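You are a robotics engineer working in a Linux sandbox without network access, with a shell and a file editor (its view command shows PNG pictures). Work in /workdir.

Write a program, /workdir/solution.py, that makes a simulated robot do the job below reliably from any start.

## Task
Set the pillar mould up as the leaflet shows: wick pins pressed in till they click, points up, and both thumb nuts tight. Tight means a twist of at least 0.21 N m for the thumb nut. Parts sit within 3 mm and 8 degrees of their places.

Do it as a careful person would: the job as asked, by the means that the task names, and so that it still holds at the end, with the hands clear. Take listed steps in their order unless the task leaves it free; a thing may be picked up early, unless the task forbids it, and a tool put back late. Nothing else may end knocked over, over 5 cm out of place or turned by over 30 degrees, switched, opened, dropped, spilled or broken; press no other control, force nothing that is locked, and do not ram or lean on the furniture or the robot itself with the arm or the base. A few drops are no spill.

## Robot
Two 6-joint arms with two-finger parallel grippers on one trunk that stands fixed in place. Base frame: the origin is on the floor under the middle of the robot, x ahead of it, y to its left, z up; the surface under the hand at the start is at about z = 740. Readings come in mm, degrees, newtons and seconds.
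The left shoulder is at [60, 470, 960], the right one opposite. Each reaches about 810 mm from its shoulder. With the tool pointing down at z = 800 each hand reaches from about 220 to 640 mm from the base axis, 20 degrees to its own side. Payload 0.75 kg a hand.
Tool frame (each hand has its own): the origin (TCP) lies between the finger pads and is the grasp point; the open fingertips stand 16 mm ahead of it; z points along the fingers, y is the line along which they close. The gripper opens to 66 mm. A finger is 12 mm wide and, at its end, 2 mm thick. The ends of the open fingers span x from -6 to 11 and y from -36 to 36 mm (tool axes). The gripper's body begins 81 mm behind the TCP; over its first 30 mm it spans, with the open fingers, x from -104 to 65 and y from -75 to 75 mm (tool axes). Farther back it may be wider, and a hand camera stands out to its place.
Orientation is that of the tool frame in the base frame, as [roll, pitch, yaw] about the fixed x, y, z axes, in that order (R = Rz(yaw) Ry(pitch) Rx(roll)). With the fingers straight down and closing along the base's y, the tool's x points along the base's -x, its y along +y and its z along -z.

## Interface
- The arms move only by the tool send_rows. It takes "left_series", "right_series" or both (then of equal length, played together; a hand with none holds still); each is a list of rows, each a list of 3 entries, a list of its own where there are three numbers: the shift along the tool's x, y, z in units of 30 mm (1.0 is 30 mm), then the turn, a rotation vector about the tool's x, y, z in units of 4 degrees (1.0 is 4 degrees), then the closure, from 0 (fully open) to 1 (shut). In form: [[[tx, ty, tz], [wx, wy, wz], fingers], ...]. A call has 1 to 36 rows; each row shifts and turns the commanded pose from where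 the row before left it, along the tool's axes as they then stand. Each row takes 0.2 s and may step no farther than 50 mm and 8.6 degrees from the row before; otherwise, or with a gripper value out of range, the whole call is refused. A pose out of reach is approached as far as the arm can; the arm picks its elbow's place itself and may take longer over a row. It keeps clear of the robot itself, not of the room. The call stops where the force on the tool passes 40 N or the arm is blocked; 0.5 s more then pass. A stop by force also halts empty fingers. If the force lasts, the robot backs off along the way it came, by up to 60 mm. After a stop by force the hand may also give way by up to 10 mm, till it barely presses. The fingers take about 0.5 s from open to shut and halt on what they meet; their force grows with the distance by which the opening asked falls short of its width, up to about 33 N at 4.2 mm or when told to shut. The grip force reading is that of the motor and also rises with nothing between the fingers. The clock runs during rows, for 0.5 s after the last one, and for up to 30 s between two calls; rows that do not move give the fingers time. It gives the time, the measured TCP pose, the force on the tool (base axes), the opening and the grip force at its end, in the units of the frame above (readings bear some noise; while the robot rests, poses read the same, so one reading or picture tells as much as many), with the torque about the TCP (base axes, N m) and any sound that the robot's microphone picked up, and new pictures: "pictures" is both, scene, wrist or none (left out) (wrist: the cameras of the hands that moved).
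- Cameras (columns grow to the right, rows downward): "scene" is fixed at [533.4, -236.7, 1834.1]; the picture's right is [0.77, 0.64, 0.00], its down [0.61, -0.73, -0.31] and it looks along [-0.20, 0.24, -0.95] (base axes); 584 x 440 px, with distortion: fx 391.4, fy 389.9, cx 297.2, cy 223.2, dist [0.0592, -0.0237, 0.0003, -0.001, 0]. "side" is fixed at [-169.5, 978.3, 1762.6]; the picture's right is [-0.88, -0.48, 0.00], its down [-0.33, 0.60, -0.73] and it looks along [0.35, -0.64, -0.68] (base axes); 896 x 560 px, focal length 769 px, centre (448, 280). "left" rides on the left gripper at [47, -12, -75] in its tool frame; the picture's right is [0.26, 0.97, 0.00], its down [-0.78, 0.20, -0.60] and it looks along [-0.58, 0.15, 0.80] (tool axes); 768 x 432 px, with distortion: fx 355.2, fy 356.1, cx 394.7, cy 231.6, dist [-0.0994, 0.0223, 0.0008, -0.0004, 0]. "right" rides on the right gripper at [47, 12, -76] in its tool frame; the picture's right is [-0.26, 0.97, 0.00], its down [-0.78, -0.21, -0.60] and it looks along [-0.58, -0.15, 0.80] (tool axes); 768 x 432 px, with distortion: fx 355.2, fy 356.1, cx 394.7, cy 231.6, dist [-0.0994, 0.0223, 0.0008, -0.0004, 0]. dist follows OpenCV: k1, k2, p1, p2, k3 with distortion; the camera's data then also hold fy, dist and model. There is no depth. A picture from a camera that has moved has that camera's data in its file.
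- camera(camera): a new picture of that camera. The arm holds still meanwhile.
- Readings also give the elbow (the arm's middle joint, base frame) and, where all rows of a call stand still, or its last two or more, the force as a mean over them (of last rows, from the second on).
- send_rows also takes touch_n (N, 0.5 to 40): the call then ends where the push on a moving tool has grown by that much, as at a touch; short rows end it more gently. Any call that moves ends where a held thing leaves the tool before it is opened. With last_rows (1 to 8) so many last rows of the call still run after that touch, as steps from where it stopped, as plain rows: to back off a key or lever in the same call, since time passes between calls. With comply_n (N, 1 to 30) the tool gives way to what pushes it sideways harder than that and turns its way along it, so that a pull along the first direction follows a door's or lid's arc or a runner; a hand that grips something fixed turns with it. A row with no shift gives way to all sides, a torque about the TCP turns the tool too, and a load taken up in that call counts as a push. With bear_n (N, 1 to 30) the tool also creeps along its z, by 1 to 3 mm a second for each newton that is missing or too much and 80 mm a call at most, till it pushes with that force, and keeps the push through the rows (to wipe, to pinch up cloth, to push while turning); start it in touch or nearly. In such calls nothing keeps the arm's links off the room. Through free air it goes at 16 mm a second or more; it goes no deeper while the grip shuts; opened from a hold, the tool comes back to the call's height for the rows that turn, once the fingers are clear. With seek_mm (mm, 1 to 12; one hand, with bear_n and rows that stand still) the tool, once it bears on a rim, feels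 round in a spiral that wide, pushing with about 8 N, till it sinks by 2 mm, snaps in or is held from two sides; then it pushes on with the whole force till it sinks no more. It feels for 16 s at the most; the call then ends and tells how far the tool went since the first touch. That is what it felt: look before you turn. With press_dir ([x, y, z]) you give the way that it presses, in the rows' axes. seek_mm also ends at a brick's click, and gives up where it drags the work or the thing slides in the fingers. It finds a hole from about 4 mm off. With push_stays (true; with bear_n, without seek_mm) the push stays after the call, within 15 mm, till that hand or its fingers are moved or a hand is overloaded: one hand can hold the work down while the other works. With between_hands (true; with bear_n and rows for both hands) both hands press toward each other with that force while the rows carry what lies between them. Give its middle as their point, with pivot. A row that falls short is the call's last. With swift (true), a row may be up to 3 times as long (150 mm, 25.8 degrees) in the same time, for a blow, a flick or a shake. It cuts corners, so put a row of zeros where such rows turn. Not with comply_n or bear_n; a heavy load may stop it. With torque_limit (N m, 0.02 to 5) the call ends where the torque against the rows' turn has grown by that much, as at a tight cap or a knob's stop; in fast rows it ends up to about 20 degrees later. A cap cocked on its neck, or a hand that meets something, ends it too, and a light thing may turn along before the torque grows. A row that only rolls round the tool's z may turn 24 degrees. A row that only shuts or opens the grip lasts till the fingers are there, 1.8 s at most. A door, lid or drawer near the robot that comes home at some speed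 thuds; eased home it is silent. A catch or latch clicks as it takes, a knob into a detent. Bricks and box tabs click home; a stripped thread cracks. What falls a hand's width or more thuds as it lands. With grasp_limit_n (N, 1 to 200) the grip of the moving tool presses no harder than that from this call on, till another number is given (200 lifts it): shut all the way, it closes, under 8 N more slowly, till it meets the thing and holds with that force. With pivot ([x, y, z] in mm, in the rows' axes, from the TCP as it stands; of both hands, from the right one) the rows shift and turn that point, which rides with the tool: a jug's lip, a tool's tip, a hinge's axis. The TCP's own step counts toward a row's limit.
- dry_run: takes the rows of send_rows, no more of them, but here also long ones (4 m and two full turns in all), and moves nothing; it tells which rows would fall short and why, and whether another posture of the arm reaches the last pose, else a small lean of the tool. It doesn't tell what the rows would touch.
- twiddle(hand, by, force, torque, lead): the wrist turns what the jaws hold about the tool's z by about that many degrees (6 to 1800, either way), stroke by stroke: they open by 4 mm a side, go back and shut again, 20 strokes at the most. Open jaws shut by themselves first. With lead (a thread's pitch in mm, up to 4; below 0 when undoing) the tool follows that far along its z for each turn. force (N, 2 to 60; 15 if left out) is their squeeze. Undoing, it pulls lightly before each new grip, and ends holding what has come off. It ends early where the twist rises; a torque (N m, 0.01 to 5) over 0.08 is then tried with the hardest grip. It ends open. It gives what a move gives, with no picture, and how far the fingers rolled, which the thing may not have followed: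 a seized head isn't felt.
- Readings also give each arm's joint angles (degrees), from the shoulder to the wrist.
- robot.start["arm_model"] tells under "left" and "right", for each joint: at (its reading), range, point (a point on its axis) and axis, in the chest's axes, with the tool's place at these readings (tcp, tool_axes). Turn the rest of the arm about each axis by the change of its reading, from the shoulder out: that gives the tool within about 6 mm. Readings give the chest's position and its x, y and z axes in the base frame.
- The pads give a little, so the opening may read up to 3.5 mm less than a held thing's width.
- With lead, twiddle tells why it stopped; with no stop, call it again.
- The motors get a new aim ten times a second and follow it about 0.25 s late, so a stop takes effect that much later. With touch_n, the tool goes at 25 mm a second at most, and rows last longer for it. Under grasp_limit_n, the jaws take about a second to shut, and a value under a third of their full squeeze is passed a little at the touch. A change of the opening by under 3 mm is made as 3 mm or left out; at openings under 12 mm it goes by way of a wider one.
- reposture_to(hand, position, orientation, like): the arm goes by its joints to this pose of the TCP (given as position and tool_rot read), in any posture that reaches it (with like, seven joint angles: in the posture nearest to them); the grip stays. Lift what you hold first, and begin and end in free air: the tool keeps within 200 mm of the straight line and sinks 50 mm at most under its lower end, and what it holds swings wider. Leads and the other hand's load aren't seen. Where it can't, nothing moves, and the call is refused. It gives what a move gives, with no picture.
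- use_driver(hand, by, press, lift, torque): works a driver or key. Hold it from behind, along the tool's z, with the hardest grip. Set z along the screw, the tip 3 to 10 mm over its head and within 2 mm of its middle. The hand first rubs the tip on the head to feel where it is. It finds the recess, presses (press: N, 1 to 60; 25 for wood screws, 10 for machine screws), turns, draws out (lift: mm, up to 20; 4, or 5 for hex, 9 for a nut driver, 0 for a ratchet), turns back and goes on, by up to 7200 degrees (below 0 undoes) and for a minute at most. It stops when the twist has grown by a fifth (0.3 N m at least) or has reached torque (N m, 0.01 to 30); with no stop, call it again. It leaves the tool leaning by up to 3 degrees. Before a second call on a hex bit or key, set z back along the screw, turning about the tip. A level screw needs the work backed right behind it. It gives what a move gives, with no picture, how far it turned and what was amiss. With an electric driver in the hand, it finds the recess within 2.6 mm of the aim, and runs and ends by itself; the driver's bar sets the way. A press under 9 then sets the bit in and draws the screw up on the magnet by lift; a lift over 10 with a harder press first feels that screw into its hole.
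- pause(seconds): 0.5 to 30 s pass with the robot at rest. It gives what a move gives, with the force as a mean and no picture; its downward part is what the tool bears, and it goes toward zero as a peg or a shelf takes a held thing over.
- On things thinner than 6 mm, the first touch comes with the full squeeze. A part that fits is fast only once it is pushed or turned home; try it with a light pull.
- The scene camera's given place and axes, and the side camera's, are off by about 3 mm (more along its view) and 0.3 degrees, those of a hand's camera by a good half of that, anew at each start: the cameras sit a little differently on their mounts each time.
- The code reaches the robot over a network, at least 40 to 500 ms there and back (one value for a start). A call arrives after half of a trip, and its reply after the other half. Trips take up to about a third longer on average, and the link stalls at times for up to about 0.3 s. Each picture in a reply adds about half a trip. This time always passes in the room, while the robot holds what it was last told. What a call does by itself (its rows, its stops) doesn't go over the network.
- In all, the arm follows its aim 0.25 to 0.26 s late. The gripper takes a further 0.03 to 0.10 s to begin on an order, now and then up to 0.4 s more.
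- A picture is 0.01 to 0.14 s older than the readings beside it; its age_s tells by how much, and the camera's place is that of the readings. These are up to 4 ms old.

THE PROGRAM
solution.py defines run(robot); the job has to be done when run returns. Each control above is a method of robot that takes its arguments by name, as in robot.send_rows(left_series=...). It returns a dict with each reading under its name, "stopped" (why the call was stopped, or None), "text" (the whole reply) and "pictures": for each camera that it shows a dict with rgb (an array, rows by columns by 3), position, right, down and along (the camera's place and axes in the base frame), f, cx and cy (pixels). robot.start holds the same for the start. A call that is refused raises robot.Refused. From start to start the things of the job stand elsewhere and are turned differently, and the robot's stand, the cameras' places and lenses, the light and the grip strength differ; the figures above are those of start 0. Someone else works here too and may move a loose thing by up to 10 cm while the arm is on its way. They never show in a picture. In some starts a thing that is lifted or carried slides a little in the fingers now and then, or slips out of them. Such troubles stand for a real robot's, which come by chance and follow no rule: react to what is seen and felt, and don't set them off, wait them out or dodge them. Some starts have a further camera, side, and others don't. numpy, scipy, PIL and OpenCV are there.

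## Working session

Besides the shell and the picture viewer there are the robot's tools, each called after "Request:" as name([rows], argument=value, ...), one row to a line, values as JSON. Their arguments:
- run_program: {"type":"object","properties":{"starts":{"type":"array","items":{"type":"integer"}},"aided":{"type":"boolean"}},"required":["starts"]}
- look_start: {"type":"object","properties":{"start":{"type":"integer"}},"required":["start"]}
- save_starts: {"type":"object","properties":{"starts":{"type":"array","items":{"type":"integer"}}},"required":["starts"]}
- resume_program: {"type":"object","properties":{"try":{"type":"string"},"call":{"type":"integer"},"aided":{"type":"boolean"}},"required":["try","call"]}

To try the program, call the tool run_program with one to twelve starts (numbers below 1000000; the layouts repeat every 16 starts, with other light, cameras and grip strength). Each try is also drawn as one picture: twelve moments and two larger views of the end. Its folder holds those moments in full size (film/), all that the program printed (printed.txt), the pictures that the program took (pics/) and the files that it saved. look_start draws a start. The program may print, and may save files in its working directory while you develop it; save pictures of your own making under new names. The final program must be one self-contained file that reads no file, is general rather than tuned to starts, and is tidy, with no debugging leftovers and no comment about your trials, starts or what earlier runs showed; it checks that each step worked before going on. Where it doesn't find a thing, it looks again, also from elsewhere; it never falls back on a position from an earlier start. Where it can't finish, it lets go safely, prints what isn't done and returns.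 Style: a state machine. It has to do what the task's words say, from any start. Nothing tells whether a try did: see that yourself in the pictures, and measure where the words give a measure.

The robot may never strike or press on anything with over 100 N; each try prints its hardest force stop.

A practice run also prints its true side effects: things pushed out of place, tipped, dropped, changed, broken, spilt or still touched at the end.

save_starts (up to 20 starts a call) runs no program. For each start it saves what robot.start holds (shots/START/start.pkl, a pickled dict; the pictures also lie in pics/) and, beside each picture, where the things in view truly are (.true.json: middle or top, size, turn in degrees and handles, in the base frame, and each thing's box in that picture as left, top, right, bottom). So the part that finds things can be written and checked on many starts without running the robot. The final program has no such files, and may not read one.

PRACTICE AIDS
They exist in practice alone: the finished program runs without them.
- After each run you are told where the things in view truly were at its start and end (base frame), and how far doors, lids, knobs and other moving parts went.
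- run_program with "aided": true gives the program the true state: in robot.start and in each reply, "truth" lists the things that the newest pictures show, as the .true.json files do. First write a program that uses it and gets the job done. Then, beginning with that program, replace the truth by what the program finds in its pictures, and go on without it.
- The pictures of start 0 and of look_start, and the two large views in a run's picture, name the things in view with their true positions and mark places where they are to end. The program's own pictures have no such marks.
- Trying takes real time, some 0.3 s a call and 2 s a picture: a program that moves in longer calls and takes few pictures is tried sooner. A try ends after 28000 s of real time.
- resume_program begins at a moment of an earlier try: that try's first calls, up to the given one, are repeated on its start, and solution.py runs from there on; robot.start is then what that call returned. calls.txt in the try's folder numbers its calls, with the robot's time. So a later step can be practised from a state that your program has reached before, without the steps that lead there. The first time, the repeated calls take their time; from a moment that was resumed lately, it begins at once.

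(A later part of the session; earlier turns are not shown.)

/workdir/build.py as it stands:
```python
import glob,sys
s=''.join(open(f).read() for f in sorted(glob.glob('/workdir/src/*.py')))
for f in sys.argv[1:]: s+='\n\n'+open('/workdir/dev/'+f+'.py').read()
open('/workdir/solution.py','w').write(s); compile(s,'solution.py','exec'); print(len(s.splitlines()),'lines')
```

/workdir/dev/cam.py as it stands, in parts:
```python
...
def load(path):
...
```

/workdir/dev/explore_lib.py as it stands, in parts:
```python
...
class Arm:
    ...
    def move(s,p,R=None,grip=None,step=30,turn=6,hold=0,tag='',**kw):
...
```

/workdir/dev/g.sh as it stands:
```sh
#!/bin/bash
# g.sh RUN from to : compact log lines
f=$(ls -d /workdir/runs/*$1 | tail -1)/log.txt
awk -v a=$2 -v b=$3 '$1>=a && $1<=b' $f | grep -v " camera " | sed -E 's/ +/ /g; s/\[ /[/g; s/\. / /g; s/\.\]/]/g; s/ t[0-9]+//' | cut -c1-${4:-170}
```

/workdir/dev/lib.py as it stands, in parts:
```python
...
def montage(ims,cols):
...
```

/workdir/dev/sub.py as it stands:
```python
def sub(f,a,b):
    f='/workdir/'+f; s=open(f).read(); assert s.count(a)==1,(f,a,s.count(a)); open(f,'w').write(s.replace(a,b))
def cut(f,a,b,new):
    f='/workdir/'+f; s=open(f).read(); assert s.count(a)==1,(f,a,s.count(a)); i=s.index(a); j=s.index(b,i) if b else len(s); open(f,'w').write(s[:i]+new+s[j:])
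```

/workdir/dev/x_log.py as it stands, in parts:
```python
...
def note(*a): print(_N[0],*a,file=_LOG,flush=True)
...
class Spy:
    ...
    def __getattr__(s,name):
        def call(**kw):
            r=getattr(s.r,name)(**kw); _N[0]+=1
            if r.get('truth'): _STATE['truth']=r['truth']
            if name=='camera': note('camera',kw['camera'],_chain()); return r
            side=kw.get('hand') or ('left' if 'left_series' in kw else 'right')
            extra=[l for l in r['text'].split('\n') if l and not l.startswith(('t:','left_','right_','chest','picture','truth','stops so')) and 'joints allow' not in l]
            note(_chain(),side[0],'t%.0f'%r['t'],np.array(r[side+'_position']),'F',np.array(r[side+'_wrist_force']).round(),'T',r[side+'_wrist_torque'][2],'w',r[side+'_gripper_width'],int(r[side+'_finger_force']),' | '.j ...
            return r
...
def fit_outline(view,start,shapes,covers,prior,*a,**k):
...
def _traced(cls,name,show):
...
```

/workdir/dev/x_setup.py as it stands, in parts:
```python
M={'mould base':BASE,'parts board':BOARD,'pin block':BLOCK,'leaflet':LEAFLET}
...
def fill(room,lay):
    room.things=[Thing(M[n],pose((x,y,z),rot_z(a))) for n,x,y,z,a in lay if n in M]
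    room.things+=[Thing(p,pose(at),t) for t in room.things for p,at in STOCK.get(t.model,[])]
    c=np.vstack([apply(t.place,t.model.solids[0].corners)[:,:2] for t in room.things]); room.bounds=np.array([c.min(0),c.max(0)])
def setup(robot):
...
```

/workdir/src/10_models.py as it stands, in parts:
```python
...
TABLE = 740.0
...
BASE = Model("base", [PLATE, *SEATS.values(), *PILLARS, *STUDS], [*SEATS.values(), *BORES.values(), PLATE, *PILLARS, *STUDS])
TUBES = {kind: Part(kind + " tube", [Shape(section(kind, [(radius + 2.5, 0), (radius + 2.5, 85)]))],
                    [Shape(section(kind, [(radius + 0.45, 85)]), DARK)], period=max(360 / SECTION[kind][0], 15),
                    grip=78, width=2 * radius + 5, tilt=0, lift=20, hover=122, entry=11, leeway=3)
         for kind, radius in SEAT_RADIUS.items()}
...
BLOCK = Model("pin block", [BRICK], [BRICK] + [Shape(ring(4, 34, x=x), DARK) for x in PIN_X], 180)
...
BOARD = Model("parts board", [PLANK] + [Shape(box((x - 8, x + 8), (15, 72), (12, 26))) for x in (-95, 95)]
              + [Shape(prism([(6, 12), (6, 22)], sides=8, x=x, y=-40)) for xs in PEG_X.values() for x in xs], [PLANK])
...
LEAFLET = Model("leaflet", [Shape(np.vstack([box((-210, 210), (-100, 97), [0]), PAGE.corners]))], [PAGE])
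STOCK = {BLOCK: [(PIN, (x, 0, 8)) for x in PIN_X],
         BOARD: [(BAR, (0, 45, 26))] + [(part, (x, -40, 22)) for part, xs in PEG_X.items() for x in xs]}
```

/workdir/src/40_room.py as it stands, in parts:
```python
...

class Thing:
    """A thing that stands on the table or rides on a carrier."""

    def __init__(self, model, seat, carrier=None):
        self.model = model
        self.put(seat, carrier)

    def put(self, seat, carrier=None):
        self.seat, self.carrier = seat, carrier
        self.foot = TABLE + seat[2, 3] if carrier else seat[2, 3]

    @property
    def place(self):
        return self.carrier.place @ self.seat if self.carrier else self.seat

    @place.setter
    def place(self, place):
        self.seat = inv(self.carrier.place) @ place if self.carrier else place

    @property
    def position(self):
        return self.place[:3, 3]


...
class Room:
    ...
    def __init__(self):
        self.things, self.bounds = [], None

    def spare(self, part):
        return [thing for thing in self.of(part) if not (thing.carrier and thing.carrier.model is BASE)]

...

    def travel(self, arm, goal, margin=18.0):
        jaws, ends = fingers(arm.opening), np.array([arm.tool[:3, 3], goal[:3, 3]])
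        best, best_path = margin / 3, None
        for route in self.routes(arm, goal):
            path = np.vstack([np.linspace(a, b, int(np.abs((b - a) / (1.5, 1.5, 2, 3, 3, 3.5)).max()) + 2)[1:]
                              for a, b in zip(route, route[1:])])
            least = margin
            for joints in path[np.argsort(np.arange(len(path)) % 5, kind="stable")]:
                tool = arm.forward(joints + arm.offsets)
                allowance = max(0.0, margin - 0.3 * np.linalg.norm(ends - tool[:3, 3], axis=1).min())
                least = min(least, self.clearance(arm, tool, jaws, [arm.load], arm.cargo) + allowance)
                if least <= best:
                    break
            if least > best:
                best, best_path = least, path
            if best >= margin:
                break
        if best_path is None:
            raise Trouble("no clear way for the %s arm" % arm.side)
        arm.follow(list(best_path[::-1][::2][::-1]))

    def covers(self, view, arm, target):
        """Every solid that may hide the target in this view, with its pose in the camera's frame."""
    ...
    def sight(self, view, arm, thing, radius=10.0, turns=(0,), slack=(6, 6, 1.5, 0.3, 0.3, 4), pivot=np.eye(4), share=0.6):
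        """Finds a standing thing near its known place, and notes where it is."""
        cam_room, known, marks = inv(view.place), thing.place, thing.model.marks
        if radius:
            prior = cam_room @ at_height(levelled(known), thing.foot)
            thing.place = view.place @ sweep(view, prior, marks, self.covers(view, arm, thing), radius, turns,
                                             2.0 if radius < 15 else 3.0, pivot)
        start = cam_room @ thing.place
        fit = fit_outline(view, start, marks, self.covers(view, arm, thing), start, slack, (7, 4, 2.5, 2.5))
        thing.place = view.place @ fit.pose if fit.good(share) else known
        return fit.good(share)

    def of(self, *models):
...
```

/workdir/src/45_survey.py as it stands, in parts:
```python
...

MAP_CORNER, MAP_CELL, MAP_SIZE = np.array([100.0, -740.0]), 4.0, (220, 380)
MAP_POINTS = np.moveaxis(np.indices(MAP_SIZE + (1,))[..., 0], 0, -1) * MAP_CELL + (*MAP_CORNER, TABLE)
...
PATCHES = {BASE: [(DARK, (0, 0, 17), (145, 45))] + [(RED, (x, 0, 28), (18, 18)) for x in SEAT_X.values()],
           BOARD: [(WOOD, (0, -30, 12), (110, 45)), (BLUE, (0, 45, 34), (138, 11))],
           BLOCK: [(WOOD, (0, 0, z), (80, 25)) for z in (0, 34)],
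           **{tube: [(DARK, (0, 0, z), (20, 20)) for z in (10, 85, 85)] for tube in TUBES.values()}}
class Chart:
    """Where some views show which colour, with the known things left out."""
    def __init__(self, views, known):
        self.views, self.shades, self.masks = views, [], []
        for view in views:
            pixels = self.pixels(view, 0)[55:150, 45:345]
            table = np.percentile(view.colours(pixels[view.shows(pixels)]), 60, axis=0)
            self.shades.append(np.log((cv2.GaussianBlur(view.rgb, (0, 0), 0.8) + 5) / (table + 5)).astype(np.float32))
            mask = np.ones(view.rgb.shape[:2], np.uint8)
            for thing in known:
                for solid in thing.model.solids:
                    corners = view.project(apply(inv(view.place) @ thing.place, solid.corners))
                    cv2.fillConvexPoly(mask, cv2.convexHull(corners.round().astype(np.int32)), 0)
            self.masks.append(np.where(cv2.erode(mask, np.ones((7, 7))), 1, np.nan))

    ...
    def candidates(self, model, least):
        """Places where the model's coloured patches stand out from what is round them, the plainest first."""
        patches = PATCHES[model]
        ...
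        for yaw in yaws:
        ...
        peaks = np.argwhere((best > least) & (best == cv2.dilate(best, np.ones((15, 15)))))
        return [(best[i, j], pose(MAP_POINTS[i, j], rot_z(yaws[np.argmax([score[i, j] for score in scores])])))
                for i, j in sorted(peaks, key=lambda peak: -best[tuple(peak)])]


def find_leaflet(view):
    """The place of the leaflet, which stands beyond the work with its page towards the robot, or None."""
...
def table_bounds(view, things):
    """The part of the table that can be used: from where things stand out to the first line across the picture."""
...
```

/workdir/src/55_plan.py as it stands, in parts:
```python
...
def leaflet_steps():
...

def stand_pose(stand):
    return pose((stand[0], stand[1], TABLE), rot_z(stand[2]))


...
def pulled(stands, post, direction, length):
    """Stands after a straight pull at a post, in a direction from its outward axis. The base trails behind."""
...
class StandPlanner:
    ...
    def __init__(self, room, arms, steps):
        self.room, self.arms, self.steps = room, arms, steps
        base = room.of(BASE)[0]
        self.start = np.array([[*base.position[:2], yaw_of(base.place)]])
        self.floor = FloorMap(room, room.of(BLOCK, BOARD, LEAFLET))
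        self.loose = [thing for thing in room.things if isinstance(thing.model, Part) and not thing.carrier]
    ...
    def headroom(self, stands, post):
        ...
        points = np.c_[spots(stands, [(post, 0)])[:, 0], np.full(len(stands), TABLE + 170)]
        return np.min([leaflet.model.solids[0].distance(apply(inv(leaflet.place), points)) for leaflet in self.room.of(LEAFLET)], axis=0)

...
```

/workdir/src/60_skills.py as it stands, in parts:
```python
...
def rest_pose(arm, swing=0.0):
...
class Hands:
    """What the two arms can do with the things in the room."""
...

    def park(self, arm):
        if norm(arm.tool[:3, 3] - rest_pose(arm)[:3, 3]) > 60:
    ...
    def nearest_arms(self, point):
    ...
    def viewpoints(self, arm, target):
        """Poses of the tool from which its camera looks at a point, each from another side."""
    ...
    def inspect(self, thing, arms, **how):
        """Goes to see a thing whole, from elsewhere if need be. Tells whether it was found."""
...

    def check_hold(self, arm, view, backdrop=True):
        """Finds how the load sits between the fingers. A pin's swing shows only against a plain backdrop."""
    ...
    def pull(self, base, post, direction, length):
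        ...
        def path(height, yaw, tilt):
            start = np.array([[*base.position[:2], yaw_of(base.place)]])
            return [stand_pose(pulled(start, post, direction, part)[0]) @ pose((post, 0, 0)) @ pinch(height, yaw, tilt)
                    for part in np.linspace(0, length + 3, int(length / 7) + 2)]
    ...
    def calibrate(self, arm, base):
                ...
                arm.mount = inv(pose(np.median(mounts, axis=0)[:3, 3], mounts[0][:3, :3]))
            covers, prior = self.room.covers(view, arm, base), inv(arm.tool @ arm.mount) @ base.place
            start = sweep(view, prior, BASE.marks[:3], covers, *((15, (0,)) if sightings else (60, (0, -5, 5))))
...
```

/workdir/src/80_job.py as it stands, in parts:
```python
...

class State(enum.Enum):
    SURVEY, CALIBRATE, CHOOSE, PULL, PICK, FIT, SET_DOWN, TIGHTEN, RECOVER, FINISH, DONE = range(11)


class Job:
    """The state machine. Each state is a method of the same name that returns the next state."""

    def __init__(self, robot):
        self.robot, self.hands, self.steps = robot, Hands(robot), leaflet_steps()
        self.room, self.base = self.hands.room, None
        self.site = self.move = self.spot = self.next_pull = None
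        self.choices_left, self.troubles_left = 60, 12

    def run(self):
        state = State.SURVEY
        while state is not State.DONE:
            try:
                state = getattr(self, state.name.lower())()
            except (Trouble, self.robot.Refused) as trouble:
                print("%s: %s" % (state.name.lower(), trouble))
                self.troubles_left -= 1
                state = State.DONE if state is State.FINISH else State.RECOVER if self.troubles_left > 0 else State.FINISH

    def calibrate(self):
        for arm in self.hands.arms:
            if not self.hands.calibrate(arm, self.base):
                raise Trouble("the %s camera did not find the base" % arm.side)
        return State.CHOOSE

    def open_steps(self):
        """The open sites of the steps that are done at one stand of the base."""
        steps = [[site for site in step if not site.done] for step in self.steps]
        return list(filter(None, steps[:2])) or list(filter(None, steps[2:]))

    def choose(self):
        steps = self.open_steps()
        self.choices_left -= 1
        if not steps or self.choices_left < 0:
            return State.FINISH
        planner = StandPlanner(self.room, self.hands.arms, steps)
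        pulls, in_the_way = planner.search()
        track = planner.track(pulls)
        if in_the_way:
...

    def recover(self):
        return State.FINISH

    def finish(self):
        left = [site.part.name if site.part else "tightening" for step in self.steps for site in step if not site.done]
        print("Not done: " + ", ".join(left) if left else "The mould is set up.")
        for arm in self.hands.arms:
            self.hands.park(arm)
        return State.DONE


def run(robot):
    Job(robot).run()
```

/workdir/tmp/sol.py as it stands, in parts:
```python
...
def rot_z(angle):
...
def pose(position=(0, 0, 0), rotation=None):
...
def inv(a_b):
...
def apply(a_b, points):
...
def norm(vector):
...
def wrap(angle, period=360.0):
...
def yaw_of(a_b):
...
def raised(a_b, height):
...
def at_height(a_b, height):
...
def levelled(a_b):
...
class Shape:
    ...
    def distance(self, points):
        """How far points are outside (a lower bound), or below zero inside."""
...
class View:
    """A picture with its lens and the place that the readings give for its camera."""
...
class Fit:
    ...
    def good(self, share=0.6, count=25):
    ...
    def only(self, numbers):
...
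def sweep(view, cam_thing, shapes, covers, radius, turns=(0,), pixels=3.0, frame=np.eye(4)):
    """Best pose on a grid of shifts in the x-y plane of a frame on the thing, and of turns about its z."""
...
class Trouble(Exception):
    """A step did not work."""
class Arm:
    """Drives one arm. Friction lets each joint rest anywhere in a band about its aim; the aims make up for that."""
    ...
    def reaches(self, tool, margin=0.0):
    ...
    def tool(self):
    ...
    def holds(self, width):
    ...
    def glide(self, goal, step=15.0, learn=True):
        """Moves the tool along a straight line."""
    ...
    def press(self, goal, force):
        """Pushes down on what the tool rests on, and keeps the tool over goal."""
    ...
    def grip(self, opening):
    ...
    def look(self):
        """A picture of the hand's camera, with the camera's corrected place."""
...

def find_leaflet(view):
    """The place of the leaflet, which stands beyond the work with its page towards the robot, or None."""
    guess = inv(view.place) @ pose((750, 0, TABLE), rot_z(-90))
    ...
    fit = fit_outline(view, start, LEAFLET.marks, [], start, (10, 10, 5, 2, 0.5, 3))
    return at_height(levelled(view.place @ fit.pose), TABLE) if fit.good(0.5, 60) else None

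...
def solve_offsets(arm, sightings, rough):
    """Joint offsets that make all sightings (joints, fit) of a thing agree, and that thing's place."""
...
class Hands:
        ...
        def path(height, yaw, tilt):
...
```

```bash
cd /workdir/dev && python3 - <<'EOF'
from sub import sub,cut
cut('src/40_room.py','class Thing:','    @property\n    def place','''class Thing:
    """A thing that stands on the table or rides on a carrier. It has no seat as long as its place is not known."""

    def __init__(self, model, seat=None, carrier=None):
        self.model = model
        self.put(seat, carrier)

    def put(self, seat, carrier=None):
        self.seat, self.carrier = seat, carrier
        self.foot = TABLE + (seat[2, 3] if carrier else 0)

    @property
    def known(self):
        return (self.carrier or self).seat is not None

''')
sub('src/40_room.py',"""        self.things, self.bounds = [], None
""","""        self.inventory = [Thing(model) for model in (LEAFLET, BASE, BOARD, BLOCK, *TUBES.values())]
        self.leaflet, self.base, self.board, self.block = self.inventory[:4]
        self.inventory += [Thing(part, pose(at), holder) for holder in (self.board, self.block) for part, at in STOCK[holder.model]]
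        self.bounds = None

    @property
    def things(self):
        return [thing for thing in self.inventory if thing.known]

    def of(self, *models):
        return [thing for thing in self.things if thing.model in models]
""")
sub('src/40_room.py',"if not (thing.carrier and thing.carrier.model is BASE)]","if thing.carrier is not self.base]")
cut('src/40_room.py',"        return fit.good(share)\n",None,"        return fit.share * fit.good(share)\n")
sub('src/40_room.py','"""Finds a standing thing near its known place, and notes where it is."""','"""Finds a standing thing near its known place, and notes where it is. Tells how well it fits, or 0."""')
sub('src/55_plan.py',"""        base = room.of(BASE)[0]
        self.start = np.array([[*base.position[:2], yaw_of(base.place)]])
""","""        self.start = stand_of(room.base)
""")
sub('src/55_plan.py',"def stand_pose(stand):","def stand_of(base):\n    return np.array([[*base.position[:2], yaw_of(base.place)]])\n\n\ndef stand_pose(stand):")
sub('src/55_plan.py',"np.min([leaflet.model.solids[0].distance(apply(inv(leaflet.place), points)) for leaflet in self.room.of(LEAFLET)], axis=0)","LEAFLET.solids[0].distance(apply(inv(self.room.leaflet.place), points))")
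sub('src/60_skills.py',"""            start = np.array([[*base.position[:2], yaw_of(base.place)]])
            return [stand_pose(pulled(start, post""","""            return [stand_pose(pulled(stand_of(base), post""")
sub('src/45_survey.py',"""        return [(best[i, j], pose(MAP_POINTS[i, j], rot_z(yaws[np.argmax([score[i, j] for score in scores])])))
""","""        return [pose(MAP_POINTS[i, j], rot_z(yaws[np.argmax([score[i, j] for score in scores])]))
""")
sub('src/45_survey.py',"np.array([100.0, -740.0]), 4.0, (220, 380)","np.array([140.0, -680.0]), 4.0, (210, 340)")
sub('src/45_survey.py',"[55:150, 45:345]","[45:140, 30:310]")
sub('src/60_skills.py',"""    def check_hold(""",'''    def overview(self, swing=0.0):
        """A picture of the fixed camera, with the arms out of its way."""
        for arm in self.arms:
            self.park(arm, swing)
        return View(self.robot.camera(camera="scene")["pictures"]["scene"])

    def search(self, things, views):
        """Goes to the places where one of some like things may stand, by the views so far, till all are found."""
        tried, model = [], things[0].model
        while things:
            places = [place for place in Chart(views, self.room.things).candidates(model, 0.2)
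                      if all(norm(place[:2, 3] - spot) > 25 for spot in tried)]
            if not places or len(tried) > 8:
                raise Trouble("the %s was not found" % things[0].model.name)
            tried.append(places[0][:2, 3])
            arm = self.nearest_arms(tried[-1])[0]
            for goal in itertools.islice(self.viewpoints(arm, apply(places[0], (0, 0, 40))), 1):
                self.travel(arm, goal)
                views.append(arm.look())
                self.room.identify(views[-1], arm, things, places[0])
            things = [thing for thing in things if not thing.known]

    def back_off(self, arm):
        """Lifts a hand clear of the work. It keeps hold of its load, and lets go of anything else."""
        if arm.tool[2, 3] < TABLE + 230:
            arm.press(arm.tool, 0)
            if not arm.load:
                arm.grip(max(arm.opening + 12 * (arm.closure == 1), 20))
            rises = [rise for rise in range(10, 70, 10) if arm.reaches(raised(arm.tool, rise), 1)]
            arm.glide(raised(arm.tool, max(rises, default=0)), 6)

    def check_hold(''')
cut('src/60_skills.py',"    def park(","    def travel(","""    def park(self, arm, swing=0.0):
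        if norm(arm.tool[:3, 3] - rest_pose(arm, swing)[:3, 3]) > 60:
            self.room.travel(arm, rest_pose(arm, swing))

""")
open('/workdir/src/40_room.py','a').write('''
    def identify(self, view, arm, things, place):
        """Notes which of the things, if any, stands at about this place."""
        results = []
        for thing in things:
            thing.put(place)
            turns = range(-12, 13, 3) if thing.model.period >= 180 else np.arange(0, thing.model.period, 7.5)
            results.append((self.sight(view, arm, thing, 24, turns, share=0.7), thing.place, thing))
            thing.put(None)
        share, place, thing = max(results, key=lambda result: result[0])
        if share:
            thing.put(place)
''')
cut('src/60_skills.py',"            covers, prior = self.room.covers(view, arm, base), inv(arm.tool",None,'''            covers, prior, fits = self.room.covers(view, arm, base), inv(arm.tool @ arm.mount) @ base.place, []
            for turn in (0,) if sightings else (0, 180):
                start = sweep(view, prior, BASE.marks[:3], covers, *((15, (0,)) if sightings else (60, turn + np.arange(-8, 9, 4))))
                fits.append(fit_outline(view, start, BASE.marks, covers, start, (30, 30, 10, 3, 3, 5), (20, 12, 7, 4, 2.5)))
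            fit = max(fits, key=lambda fit: fit.only((0, 2)).share)
            if fit.good(0.75, 100) and fit.only((0, 2)).good(0.7):
                sightings.append((arm.joints, fit))
                if abs(wrap(yaw_of(view.place @ fit.pose) - yaw_of(rough))) > 90:
                    rough = rough @ pose(rotation=rot_z(180))
                arm.offsets, base.place = solve_offsets(arm, sightings, rough)
        return len(sightings) >= 3
''')
cut('src/80_job.py',"class State","    def open_steps",'''class State(enum.Enum):
    SURVEY, CALIBRATE, SEARCH, CHOOSE, PULL, PICK, FIT, SET_DOWN, TIGHTEN, RECOVER, FINISH, DONE = range(12)


class Job:
    """The state machine. Each state is a method of the same name that returns the next state."""

    def __init__(self, robot):
        self.robot, self.hands, self.steps = robot, Hands(robot), leaflet_steps()
        self.room, self.base = self.hands.room, self.hands.room.base
        self.site = self.move = self.spot = self.next_pull = None
        self.choices_left, self.troubles, self.calibrated = 60, 0, False

    def run(self):
        state = State.SURVEY
        while state is not State.DONE:
            try:
                state = getattr(self, state.name.lower())()
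            except (Trouble, self.robot.Refused) as trouble:
                print("%s: %s" % (state.name.lower(), trouble))
                self.troubles += 1
                state = State.DONE if state is State.FINISH else State.RECOVER if self.troubles < MOST_TROUBLES else State.FINISH

    def overview(self):
        """The arms stand elsewhere after each trouble, so that they do not hide a thing twice."""
        return self.hands.overview((0, 40, 80)[self.troubles % 3])

    def survey(self):
        view, large = self.overview(), (self.room.leaflet, self.base, self.room.board, self.room.block)
        for thing in large:
            thing.put(None)
        for thing in large:
            places = find_leaflet(view) if thing.model is LEAFLET else Chart([view], self.room.things).candidates(thing.model, 0.45)
            if not places:
                raise Trouble("the %s was not found" % thing.model.name)
            thing.put(places[0])
        return State.CALIBRATE

    def calibrate(self):
        for arm, holder in ((self.hands.right, self.room.board), (self.hands.left, self.room.block)):
            if not self.hands.calibrate(arm, self.base):
                raise Trouble("the %s camera did not find the base" % arm.side)
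        self.calibrated = True
        for holder in (self.room.board, self.room.block):
            self.look_again(holder)
        return State.SEARCH

    def look_again(self, thing):
        if not self.hands.inspect(thing, self.hands.nearest_arms(thing.position)[:1], radius=28, turns=range(-15, 16, 3)):
            thing.put(None)

    def search(self):
        missing = [thing for thing in self.room.inventory if thing.seat is None]
        if missing:
            views = [self.overview()]
            for _, things in itertools.groupby(missing, lambda thing: PATCHES[thing.model]):
                self.hands.search(list(things), views)
            if self.room.bounds is None:
                self.room.bounds = table_bounds(views[0], self.room.things)
        return State.CHOOSE

''')
sub('src/80_job.py',"for arm, holder in ((self.hands.right, self.room.board), (self.hands.left, self.room.block)):","for arm in self.hands.arms:")
sub('src/80_job.py',"class State(","MOST_TROUBLES = 5\n\n\nclass State(")
sub('src/80_job.py',"""            return State.FINISH
        planner =""","""            return State.FINISH
        if self.move and self.move.arm.load:
            return State.FIT if self.site else State.SET_DOWN
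        self.move, planner = None,""")
cut('src/80_job.py',"    def recover(","    def finish(",'''    def recover(self):
        """Lifts the hands clear, and looks again for the things that the step was about."""
        if not self.calibrated:
            return State.SURVEY
        for arm in self.hands.arms:
            if arm.load and not arm.holds(arm.load.model.width):
                arm.load = None
                return State.FINISH
            self.hands.back_off(arm)
        sought = [self.move.thing.carrier or self.move.thing] if self.move and not self.move.arm.load else [self.base]
        for thing in sought:
            if thing.known:
                self.look_again(thing)
        return State.SEARCH

''')
sub('dev/x_setup.py',"""    room.things=[Thing(M[n],pose((x,y,z),rot_z(a))) for n,x,y,z,a in lay if n in M]
    room.things+=[Thing(p,pose(at),t) for t in room.things for p,at in STOCK.get(t.model,[])]
""","""    for n,x,y,z,a in lay:
        if n in M: next(t for t in room.inventory if t.model is M[n]).put(pose((x,y,z),rot_z(a)))
""")
sub('dev/x_log.py',"            if name=='camera': note(","            if name=='camera' and kw['camera']=='scene': pickle.dump(r['pictures']['scene'],open('scene.pkl' if _N[0]<9 else 'scene_%04d.pkl'%_N[0],'wb'))\n            if name=='camera': note(")
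sub('dev/x_log.py',"def run(robot):","""_traced(Job,'search',lambda s,r:(s.room.bounds.round().tolist(),[(t.model.name[:5],*np.r_[t.position[:2],yaw_of(t.place)].round().astype(int).tolist()) for t in s.room.things if not t.carrier]))
_traced(Hands,'calibrate',lambda s,r,arm,base:(arm.side,r,arm.offsets))
_traced(Hands,'tighten',lambda s,r,arm,nut:(arm.side,))
_print=print
def print(*a,**k):
    _print(*a,**k)
    if not k: note('## !!',*a)
def run(robot):""")
EOF
./m.sh 0 1; cd .. && python3 build.py x_log
```

```text
0 17s pins tubes P-122/-60/30 P-122/-105/180 Rbar0 Rwas0 Rwas15 Rnut0 Rnut15 T T OK [345.   9. 129.]
1 26s Lsqu0>520,400 P122/90/165 P122/15/120 Lpin5 Lpin10 Lpin10 Lsqu0 Lrou0 Lhex30>540,400 Lhex0 P-122/0/210 P-122/-30/210 Rbar0 Rwas0 Rwas0 Rnut0 Rnut0 T T OK [ 421. -221.   75.]
1716 lines
```

Request:
run_program(starts=[9,2])

```text
start 9: the program crashed; ended at 10 s after 3 calls; force stops 0; side effects: none; picture: runs/022_start9/film.png
truly, at the start (base frame, mm): mould base middle [300.0, 229.0, 809.0], turned -92.0 degrees; square mould tube middle [505.0, 158.0, 782.0], turned 72.0 degrees; round mould tube middle [540.0, 518.0, 782.0], turned -49.0 degrees; hexagonal mould tube middle [322.0, 13.0, 782.0], turned -37.0 degrees; bridge bar middle [415.0, -283.0, 771.0], turned -113.0 degrees; washer middle [368.0, -176.0, 764.0], turned -113.0 degrees; washer middle [347.0, -226.0, 764.0], turned -113.0 degrees; wick pin middle [397.0, 274.0, 803.0], turned -82.0 degrees; wick pin middle [404.0, 224.0, 803.0], turned -82.0 degrees; wick pin middle [411.0, 175.0, 803.0], turned -82.0 degrees; thumb nut middle [326.0, -275.0, 770.0], turned -113.0 degrees; thumb nut middle [305.0, -325.0, 770.0], turned -113.0 degrees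; pin block middle [406.0, 225.0, 757.0], turned -82.0 degrees; parts board middle [374.0, -266.0, 753.0], turned -113.0 degrees
truly, at the end (base frame, mm): mould base middle [300.0, 229.0, 809.0], turned -92.0 degrees; square mould tube middle [505.0, 158.0, 782.0], turned 72.0 degrees; round mould tube middle [540.0, 518.0, 782.0], turned -49.0 degrees; hexagonal mould tube middle [322.0, 13.0, 782.0], turned -37.0 degrees; bridge bar middle [415.0, -283.0, 771.0], turned -113.0 degrees; washer middle [368.0, -176.0, 764.0], turned -113.0 degrees; washer middle [347.0, -226.0, 764.0], turned -113.0 degrees; wick pin middle [397.0, 274.0, 803.0], turned -82.0 degrees; wick pin middle [404.0, 224.0, 803.0], turned -82.0 degrees; wick pin middle [411.0, 175.0, 803.0], turned -82.0 degrees; thumb nut middle [326.0, -275.0, 770.0], turned -113.0 degrees; thumb nut middle [305.0, -325.0, 770.0], turned -113.0 degrees; parts board middle [374.0, -266.0, 753.0], turned -113.0 degrees; pin block middle [406.0, 225.0, 757.0], turned -82.0 degrees
Traceback (most recent call last):
  File "solution.py", line 1716, in run
    Job(Spy(robot)).run()
    ~~~~~~~~~~~~~~~~~~~^^
  File "solution.py", line 1504, in run
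    state = getattr(self, state.name.lower())()
  File "solution.py", line 1520, in survey
    if not places:
           ^^^^^^
ValueError: The truth value of an array with more than one element is ambiguous. Use a.any() or a.all()

start 2: the program crashed; ended at 11 s after 3 calls; force stops 0; side effects: none; picture: runs/022_start2/film.png
truly, at the start (base frame, mm): mould base middle [396.0, 19.0, 809.0], turned -79.0 degrees; square mould tube middle [350.0, 318.0, 782.0], turned 143.0 degrees; round mould tube middle [474.0, 443.0, 782.0], turned 93.0 degrees; hexagonal mould tube middle [514.0, 101.0, 782.0], turned 15.0 degrees; bridge bar middle [493.0, -321.0, 771.0], turned -96.0 degrees; washer middle [417.0, -231.0, 764.0], turned -96.0 degrees; washer middle [411.0, -285.0, 764.0], turned -96.0 degrees; wick pin middle [490.0, 342.0, 803.0], turned -77.0 degrees; wick pin middle [502.0, 294.0, 803.0], turned -77.0 degrees; wick pin middle [513.0, 245.0, 803.0], turned -77.0 degrees; thumb nut middle [405.0, -339.0, 770.0], turned -96.0 degrees; thumb nut middle [399.0, -392.0, 770.0], turned -96.0 degrees; pin block middle [503.0, 295.0, 757.0], turned -77.0 degrees; parts board middle [448.0, -316.0, 753.0], turned -96.0 degrees
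truly, at the end (base frame, mm): mould base middle [396.0, 19.0, 809.0], turned -79.0 degrees; square mould tube middle [350.0, 318.0, 782.0], turned 143.0 degrees; round mould tube middle [474.0, 443.0, 782.0], turned 93.0 degrees; hexagonal mould tube middle [514.0, 101.0, 782.0], turned 15.0 degrees; bridge bar middle [493.0, -321.0, 771.0], turned -96.0 degrees; washer middle [417.0, -231.0, 764.0], turned -96.0 degrees; washer middle [411.0, -285.0, 764.0], turned -96.0 degrees; wick pin middle [490.0, 342.0, 803.0], turned -77.0 degrees; wick pin middle [502.0, 294.0, 803.0], turned -77.0 degrees; wick pin middle [513.0, 245.0, 803.0], turned -77.0 degrees; thumb nut middle [405.0, -339.0, 770.0], turned -96.0 degrees; thumb nut middle [399.0, -392.0, 770.0], turned -96.0 degrees; parts board middle [448.0, -316.0, 753.0], turned -96.0 degrees; pin block middle [503.0, 295.0, 757.0], turned -77.0 degrees
Traceback (most recent call last):
  File "solution.py", line 1716, in run
    Job(Spy(robot)).run()
    ~~~~~~~~~~~~~~~~~~~^^
  File "solution.py", line 1504, in run
    state = getattr(self, state.name.lower())()
  File "solution.py", line 1520, in survey
    if not places:
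           ^^^^^^
ValueError: The truth value of an array with more than one element is ambiguous. Use a.any() or a.all()
```

```bash
cd /workdir/dev && python3 - <<'EOF'
from sub import sub,cut
sub('src/45_survey.py','''def find_leaflet(view):
    """The place of the leaflet, which stands beyond the work with its page towards the robot, or None."""''','''def leaflet_candidates(view):
    """Places that suit the leaflet, which stands beyond the work with its page towards the robot."""''')
sub('src/45_survey.py',"return at_height(levelled(view.place @ fit.pose), TABLE) if fit.good(0.5, 60) else None","return [at_height(levelled(view.place @ fit.pose), TABLE)] * fit.good(0.5, 60)")
sub('src/80_job.py',"find_leaflet(view)","leaflet_candidates(view)")
EOF
cat > smoke.py <<'EOF'
from lib import *
import sol
class R:
    start=pickle.load(open('/workdir/shots/3/start.pkl','rb'))
    class Refused(Exception): pass
    def camera(camera): return R.start
def follow(s,path,learn=True): s.joints=np.array(path[-1]); s.aim=s.joints.copy()
Arm.follow=follow; Arm.press=Arm.grip=lambda *a:None
J=Job(R); homes={a:a.tool for a in J.hands.arms}; Hands.viewpoints=lambda s,a,t:[homes[a]]*3
print(J.survey()); print([J.hands.calibrate(a,J.base) for a in J.hands.arms],yaw_of(J.base.place)); J.calibrated=True
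for t in (J.room.board,J.room.block): J.look_again(t); print(t.known)
for f in (J.search,J.recover):
    try: print(f())
    except Trouble as e: print(e)
print(J.room.bounds,[(t.model.name,t.position.round()) for t in J.room.things if not t.carrier], table_bounds(View(R.start['pictures']['scene']),J.room.things))
EOF
python3 smoke.py; cd .. && python3 build.py x_log
```

```text
State.CALIBRATE
[False, False] 24.409916252106427
True
False
the square tube was not found
State.SEARCH
None [('leaflet', array([800.,  33., 740.])), ('parts board', array([ 425., -269.,  740.])), ('pin block', array([529., 378., 741.]))] [[ 284.14 -423.6 ]
 [ 928.13  547.16]]
1716 lines
```

Request:
run_program(starts=[9,2])

```text
start 9: the program crashed; ended at 121 s after 43 calls; force stops 0; side effects: none; picture: runs/023_start9/film.png
truly, at the start (base frame, mm): mould base middle [300.0, 229.0, 809.0], turned -92.0 degrees; square mould tube middle [505.0, 158.0, 782.0], turned 72.0 degrees; round mould tube middle [540.0, 518.0, 782.0], turned -49.0 degrees; hexagonal mould tube middle [322.0, 13.0, 782.0], turned -37.0 degrees; bridge bar middle [415.0, -283.0, 771.0], turned -113.0 degrees; washer middle [368.0, -176.0, 764.0], turned -113.0 degrees; washer middle [347.0, -226.0, 764.0], turned -113.0 degrees; wick pin middle [397.0, 274.0, 803.0], turned -82.0 degrees; wick pin middle [404.0, 224.0, 803.0], turned -82.0 degrees; wick pin middle [411.0, 175.0, 803.0], turned -82.0 degrees; thumb nut middle [326.0, -275.0, 770.0], turned -113.0 degrees; thumb nut middle [305.0, -325.0, 770.0], turned -113.0 degrees; pin block middle [406.0, 225.0, 757.0], turned -82.0 degrees; parts board middle [374.0, -266.0, 753.0], turned -113.0 degrees
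truly, at the end (base frame, mm): mould base middle [300.0, 229.0, 809.0], turned -92.0 degrees; square mould tube middle [505.0, 158.0, 782.0], turned 72.0 degrees; round mould tube middle [540.0, 518.0, 782.0], turned -49.0 degrees; hexagonal mould tube middle [322.0, 13.0, 782.0], turned -37.0 degrees; bridge bar middle [415.0, -283.0, 771.0], turned -113.0 degrees; washer middle [368.0, -176.0, 764.0], turned -113.0 degrees; washer middle [347.0, -226.0, 764.0], turned -113.0 degrees; wick pin middle [397.0, 274.0, 803.0], turned -82.0 degrees; wick pin middle [404.0, 224.0, 803.0], turned -82.0 degrees; wick pin middle [411.0, 175.0, 803.0], turned -82.0 degrees; thumb nut middle [326.0, -275.0, 770.0], turned -113.0 degrees; thumb nut middle [305.0, -325.0, 770.0], turned -113.0 degrees; leaflet middle [733.0, 78.0, 873.0], turned -85.0 degrees; pin block middle [406.0, 225.0, 757.0], turned -82.0 degrees; parts board middle [374.0, -266.0, 753.0], turned -113.0 degrees
Traceback (most recent call last):
  File "solution.py", line 1716, in run
    Job(Spy(robot)).run()
    ~~~~~~~~~~~~~~~~~~~^^
  File "solution.py", line 1504, in run
    state = getattr(self, state.name.lower())()
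  File "solution.py", line 1702, in wrapped
    r=f(s,*a,**k); note('##',name,*show(s,r,*a)); return r
  File "solution.py", line 1543, in search
    self.hands.search(list(things), views)
    ~~~~~~~~~~~~~~~~~^^^^^^^^^^^^^^^^^^^^^
  File "solution.py", line 1239, in search
    places = [place for place in Chart(views, self.room.things).candidates(model, 0.2)
                                 ~~~~~^^^^^^^^^^^^^^^^^^^^^^^^^
  File "solution.py", line 856, in __init__
    table = np.percentile(view.colours(pixels[view.shows(pixels)]), 60, axis=0)
IndexError: index -1 is out of bounds for axis 0 with size 0

start 2: the program ran to its end; ended at 542 s after 219 calls; force stops 0; side effects: none; picture: runs/023_start2/film.png
truly, at the start (base frame, mm): mould base middle [396.0, 19.0, 809.0], turned -79.0 degrees; square mould tube middle [350.0, 318.0, 782.0], turned 143.0 degrees; round mould tube middle [474.0, 443.0, 782.0], turned 93.0 degrees; hexagonal mould tube middle [514.0, 101.0, 782.0], turned 15.0 degrees; bridge bar middle [493.0, -321.0, 771.0], turned -96.0 degrees; washer middle [417.0, -231.0, 764.0], turned -96.0 degrees; washer middle [411.0, -285.0, 764.0], turned -96.0 degrees; wick pin middle [490.0, 342.0, 803.0], turned -77.0 degrees; wick pin middle [502.0, 294.0, 803.0], turned -77.0 degrees; wick pin middle [513.0, 245.0, 803.0], turned -77.0 degrees; thumb nut middle [405.0, -339.0, 770.0], turned -96.0 degrees; thumb nut middle [399.0, -392.0, 770.0], turned -96.0 degrees; pin block middle [503.0, 295.0, 757.0], turned -77.0 degrees; parts board middle [448.0, -316.0, 753.0], turned -96.0 degrees
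truly, at the end (base frame, mm): mould base middle [365.0, 95.0, 809.0], turned -98.0 degrees; square mould tube middle [427.0, 374.0, 782.0], turned 134.0 degrees; round mould tube middle [474.0, 443.0, 782.0], turned 93.0 degrees; hexagonal mould tube middle [514.0, 101.0, 782.0], turned 15.0 degrees; bridge bar middle [493.0, -321.0, 771.0], turned -96.0 degrees; washer middle [417.0, -231.0, 764.0], turned -96.0 degrees; washer middle [411.0, -285.0, 764.0], turned -96.0 degrees; wick pin middle [356.0, 24.0, 813.0], turned -154.0 degrees; wick pin middle [365.0, 95.0, 813.0], turned -93.0 degrees; wick pin middle [375.0, 166.0, 813.0], turned 66.0 degrees; thumb nut middle [405.0, -339.0, 770.0], turned -96.0 degrees; thumb nut middle [399.0, -392.0, 770.0], turned -96.0 degrees; parts board middle [448.0, -316.0, 753.0], turned -96.0 degrees; pin block middle [503.0, 294.0, 757.0], turned -77.0 degrees
search: the right arm was stopped
pick: the square tube is not where it was
search: the left arm was stopped
search: the right arm was stopped
search: the left arm was stopped
Not done: square tube, round tube, hexagonal tube, bridge bar, washer, washer, thumb nut, thumb nut, tightening, tightening
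```

```bash
cd /workdir/dev && ./g.sh 023_start9 12 50 200; ./g.sh 023_start2 22 45 260;  grep "##" ../runs/023_start2/log.txt | cut -c1-200 | tail -22; ./g.sh 023_start2 198 220 240
```

```text
12 travel<travel<calibrate l [283.2 182.6 974.7] F [-8 6 -4] T 0.08 w 66.0 0 
13 fit calibrate 0.96 436 d [1.3 0.5 -0.3 0.1 -0.2 -0 ]
13 ## calibrate left True [0.54 0.21 0.04 -0.02 0.23 0.05]
14 travel<park<travel l [232.6 470 1063.5] F [8 -2 4] T 0.04 w 66.0 0 
15 travel<travel<calibrate r [201.6 89.2 979.9] F [-6 -20 -4] T -0.02 w 66.0 0 
16 fit calibrate 0.94 307 d [-1.9 2 -6.3 1.4 -2.3 -0.2]
16 fit calibrate 0.78 252 d [2.6 -2.6 -7.1 -1.3 2.2 -0.1]
17 travel<travel<calibrate r [151.4 147.4 886.5] F [1 -9 2] T 0.13 w 66.0 0 
18 fit calibrate 0.87 277 d [-0.1 -0.8 0 0.6 0.8 0.3]
19 travel<travel<calibrate r [160.3 139.6 897 ] F [-0 27 -2] T -0.17 w 66.0 0 
20 fit calibrate 0.95 334 d [0.5 0.6 -0.8 0.4 0.1 0.1]
21 travel<travel<calibrate r [338 42.5 972.3] F [11 17 1] T 0.02 w 66.0 0 
22 fit calibrate 0.91 268 d [-0.2 1.6 -0 -0.4 -0 -0 ]
23 travel<travel<calibrate r [317.6 36.2 965.6] F [14 23 4] T 0.1 w 66.0 0 
24 fit calibrate 0.92 330 d [2.9 0.2 1.8 -0 0 0 ]
24 ## calibrate right True [0.07 -0.32 0.16 2 -1.97 -0.9 ]
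25 travel<travel<inspect r [254.4 -328.4 948.8] F [8 7 2] T 0.02 w 66.0 0 
26 fit parts board 1.00 109 d [-0.6 -0.6 0.1 -0 0 1.6]
27 travel<park<travel r [228.2 -478.4 1058.8] F [4 1 -7] T 0.01 w 66.0 0 
28 travel<travel<inspect l [296.4 276 935.2] F [1 0 5] T 0.05 w 66.0 0 
29 fit pin block 0.99 158 d [-1.6 -2.3 -1.7 -0 0.2 1.2]
30 travel<park<overview l [234.2 469.9 1063.8] F [3 -2 -6] T 0.02 w 66.0 0 
32 travel<travel<search l [207 438 950.5] F [7 -0 3] T 0.02 w 66.0 0 
33 fit square tube 0.00 0 d [0 0 0 0 0 0]
33 fit round tube 0.00 0 d [0 0 0 0 0 0]
33 fit hexagonal tube 0.00 0 d [0 0 0 0 0 0]
34 travel<travel<search l [417 482.1 944.1] F [-10 -1 -0] T 0.03 w 66.0 0 
35 fit square tube 0.37 60 d [-0.2 0.7 1 -0 0 0.2]
35 fit round tube 0.68 103 d [0.5 -0.7 -1 -0.1 0.1 0.2]
35 fit hexagonal tube 0.52 82 d [-0.7 -0.4 -0.8 0 0 -1.8]
36 travel<travel<search l [279.2 334.3 955.3] F [9 -4 -1] T -0.03 w 66.0 0 
37 fit square tube 0.15 23 d [1 -0.4 -0 -0 0 0.7]
37 fit round tube 0.11 16 d [1.2 -1.3 0.1 0 -0 -0 ]
37 fit hexagonal tube 0.11 16 d [-0.6 -1 -0 0 0 0.5]
38 travel<travel<search l [274.3 231.6 945.9] F [-5 7 -1] T 0.01 w 66.0 0 
39 fit square tube 0.12 18 d [0.4 -0.1 -0.2 -0 -0 1 ]
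39 fit round tube 0.07 10 d [-1 0.2 -0.1 0 -0 0.1]
39 fit hexagonal tube 0.12 17 d [-1.6 -2.3 0.1 0 -0 0.3]
40 travel<travel<search l [395.5 210 951.3] F [-10 7 -3] T 0.01 w 66.0 0 
41 fit square tube 0.71 115 d [0.5 -0.9 -1.2 0 0.1 4.2]
41 fit round tube 0.36 54 d [-0 -1.6 -1 -0 0 -2.5]
41 fit hexagonal tube 0.30 48 d [-0.8 -1.1 -0 -0.1 0.1 -2.5]
42 travel<travel<search l [629.8 301.8 990.9] F [-15 5 -3] T -0.02 w 66.0 0 
43 fit round tube 0.00 0 d [0 0 0 0 0 0]
43 fit hexagonal tube 0.00 0 d [0 0 0 0 0 0]
22 fit calibrate 0.94 273 d [-0.9 -1.3 -1.6 -0.2 0 0.1]
23 travel<travel<calibrate r [425.5 -80.2 957.1] F [-18 -19 -6] T -0.04 w 65.9 0 
24 fit calibrate 0.89 392 d [0.9 -0.6 0.3 -0.2 -0.2 -0 ]
24 ## calibrate right True [0.03 0.24 -0.17 2.53 -2.53 -0.04]
25 travel<travel<inspect r [322.8 -348.1 943.6] F [10 6 2] T 0.06 w 65.9 0 
26 fit parts board 1.00 137 d [-0.7 -0.4 -1.4 0 -0.1 0.6]
27 travel<park<travel r [221.5 -481.5 1058.7] F [2 2 -8] T 0.0 w 65.9 0 
28 travel<travel<inspect l [380.9 318.6 941.8] F [-10 5 0] T 0.01 w 65.9 0 
29 fit pin block 0.94 160 d [-0.7 0.5 0.3 -0 0.1 -0.9]
30 travel<park<overview l [241.1 468.9 1063.8] F [8 -1 0] T 0.05 w 65.9 0 
32 travel<travel<search l [401.5 160.2 942.9] F [-8 8 0] T 0.03 w 65.9 0 
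33 fit square tube 0.49 81 d [1.1 -1.1 0.2 0 -0.1 1.2]
33 fit round tube 0.53 82 d [0 -1.1 -0.2 -0.1 0.1 -0.2]
33 fit hexagonal tube 0.78 125 d [-0.4 0.8 0.1 -0.2 -0.1 0.3]
34 travel<park<travel l [239.8 466.6 1061.3] F [9 -0 3] T 0.06 w 65.9 0 
35 travel<travel<search r [389.8 -235.5 939.9] F [-10 -8 0] T -0.01 w 65.9 0 
36 fit square tube 0.06 8 d [-1.3 -1.2 -0 0 -0 0.2]
36 fit round tube 0.02 3 d [0.9 -2.3 -0 -0 -0 0 ]
37 travel<travel<search r [343.3 -128.7 947.3] F [-7 -12 -3] T 0.06 w 65.9 0 
38 fit square tube 0.01 1 d [-0 1.7 -0 -0 -0 -0.1]
38 fit round tube 0.03 2 d [-1.1 2 -0 -0 -0 0 ]
39 travel<park<travel r [224.5 -480 1061.9] F [9 2 6] T -0.04 w 65.9 0 
40 travel<travel<search l [243.7 209 950.7] F [-1 -0 5] T -0.02 w 65.9 0 
41 fit square tube 0.20 23 d [-0.1 -0.1 -0.4 0 -0 2.6]
41 fit round tube 0.34 44 d [1.4 -0.4 0 0 0 -0.2]
42 travel<travel<search l [347.4 427 957.2] F [11 -2 1] T -0.01 w 65.9 0 
43 fit square tube 0.41 66 d [-1.6 -0.1 1 0 0 0.3]
43 fit round tube 0.74 110 d [-0.7 -0.1 1.1 -0.1 -0.2 -0.4]
44 travel<park<travel l [241.2 470.9 1059 ] F [3 -2 -8] T 0.04 w 65.9 0 
45 travel<travel<search r [258.9 -350.6 944.8] F [1 0 6] T -0.04 w 65.9 0 
13 ## calibrate left True [-0.57  0.08 -0.27  0.24  2.25  1.69]
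24 ## calibrate right True [ 0.03  0.24 -0.17  2.53 -2.53 -0.04]
47 ## !! search: the right arm was stopped
59 ## search [[279.0, -547.0], [954.0, 546.0]] [('leafl', 814, 6, -78), ('base', 393, 22, -78), ('parts', 457, -308, -95), ('pin b', 501, 298, 104), ('squar', 345, 319, 54), ('round', 470, 445, 0), ('
59 ## choose PULL [-122.  -30.   60.]
76 ## pull True [395.41  71.36 740.13] -84.4 []
76 ## choose PULL [ 122. -120.   75.]
93 ## pull True [366.52 103.3  738.96] -97.1 []
93 ## choose PICK left wick pin tilt 0 -72.0
122 ## enter wick pin True tilt 1 [ -2.09  -1.62 -10.05]
125 ## choose PICK left wick pin tilt 0 0.0
155 ## enter wick pin True tilt 1 [  1.09  -0.14 -10.56]
158 ## choose PICK left wick pin tilt 0 72.0
187 ## enter wick pin True tilt 1 [  1.1    0.14 -10.48]
190 ## choose PICK left square tube tilt 0 -72.0
193 ## !! pick: the square tube is not where it was
205 ## !! search: the left arm was stopped
209 ## !! search: the right arm was stopped
217 ## !! search: the left arm was stopped
217 ## !! Not done: square tube, round tube, hexagonal tube, bridge bar, washer, washer, thumb nut, thumb nut, tightening, tightening
198 fit square tube 0.14 22 d [1 0.5 -0 0 -0 -0.1]
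199 travel<travel<inspect l [316.1 342.2 976 ] F [-10 5 -4] T 0.02 w 65.4 0 
200 fit square tube 0.09 15 d [0.6 0.7 -0.1 0 0 1.5]
201 travel<park<overview l [89.1 290.2 1061.6] F [-0 -8 3] T 0.05 w 65.4 0 
202 travel<park<overview r [97.7 -308.8 1053 ] F [0 -6 -4] T -0.01 w 65.7 0 
204 travel<park<travel r [224.5 -477.7 1067.9] F [-2 -1 -5] T 0.02 w 65.7 0 
205 travel<travel<search l [16.3 416.7 969.7] F [-9 -6 6] T 0.06 w 64.8 0 left hand out of reach, approached as far as the arm can: row 21 (row 21: the arm would meet the robot's body; short by 3.0 mm and 2.0 degrees)
205 ## !! search: the left arm was stopped
206 travel<park<overview l [189.5 388.6 1032.7] F [-7 4 -5] T 0.04 w 65.4 0 
207 travel<park<overview l [244.7 474.3 1053.9] F [-7 -2 -5] T 0.02 w 65.4 0 
209 travel<travel<search r [139.4 -474.7 963.4] F [10 2 14] T 0.12 w 65.0 0 right hand out of reach, approached as far as the arm can: row 13 (row 13: the arm would meet the robot's body; short by 6.0 mm and 1.0 degrees)
209 ## !! search: the right arm was stopped
210 press<back_off<recover r [139.2 -475.4 963.3] F [-6 -1 3] T 0.02 w 65.5 0 
211 grip<back_off<recover r [139.2 -475.5 963.3] F [-6 -1 4] T 0.0 w 65.5 0 
212 glide<back_off<recover r [137.8 -474.4 1020.5] F [-6 -2 -10] T 0.04 w 65.7 0 
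213 travel<park<overview l [198.2 353.3 1065.2] F [8 -5 5] T -0.06 w 65.4 0 
214 travel<park<overview r [193.4 -369 1056.7] F [-5 -6 -6] T -0.05 w 65.7 0 
216 travel<park<travel r [224 -480.6 1063.5] F [4 1 -2] T -0.05 w 65.7 0 
217 travel<travel<search l [23.1 415.9 973.5] F [-10 -15 12] T 0.13 w 63.6 0 left hand out of reach, approached as far as the arm can: row 33 (row 33: the arm would meet the robot's body; short by 4.0 mm and 1.0 degrees)
217 ## !! search: the left arm was stopped
217 ## !! Not done: square tube, round tube, hexagonal tube, bridge bar, washer, washer, thumb nut, thumb nut, tightening, tightening
218 travel<park<finish l [193.6 392.4 1034.9] F [-7 4 -6] T 0.03 w 65.4 0 
219 travel<park<finish l [245.3 467.5 1053.7] F [-8 -1 -4] T 0.07 w 65.4 0 
```

```bash
cd /workdir/dev && python3 -c "
from lib import *
ims=[pickle.load(open('../runs/023_start%d/scene.pkl'%n,'rb'))['rgb'][:,:,::-1] for n in (2,9)]
ims+=[cv2.imread('../runs/023_start%d/fit_%04d.jpg'%a)[130:570,500:1084] for a in ((9,35),(9,41))]
montage(ims,2)"; ./g.sh 023_start9 1 12 200
```

```text
1 travel<park<overview l [232.5 469.8 1062.2] F [7 -2 4] T 0.04 w 66.0 0 
2 travel<park<overview r [232.1 -470.8 1060.7] F [8 1 7] T -0.01 w 66.0 0 
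4 travel<travel<calibrate l [196.8 299.1 935.9] F [0 -0 5] T 0.04 w 66.0 0 
5 fit calibrate 0.93 375 d [-1.6 -0.7 2.1 0.4 -0.6 0.9]
5 fit calibrate 0.72 292 d [1.6 3.1 2.1 -0.4 0.6 0.9]
6 travel<travel<calibrate l [275.9 259.9 975.6] F [-7 6 -4] T 0.01 w 66.0 0 
7 fit calibrate 0.96 411 d [-0.2 0.4 0.7 -0.7 0.1 0 ]
8 travel<travel<calibrate l [364.1 331.5 942.6] F [-9 2 0] T -0.06 w 66.0 0 
9 fit calibrate 0.91 347 d [-1.6 0.8 -0.4 -0.4 -0 0.1]
10 travel<travel<calibrate l [161 218.7 930.8] F [2 -9 1] T 0.11 w 66.0 0 
11 fit calibrate 0.96 257 d [-0.4 0.3 0 0.4 -0.1 0 ]
12 travel<travel<calibrate l [283.2 182.6 974.7] F [-8 6 -4] T 0.08 w 66.0 0 
```

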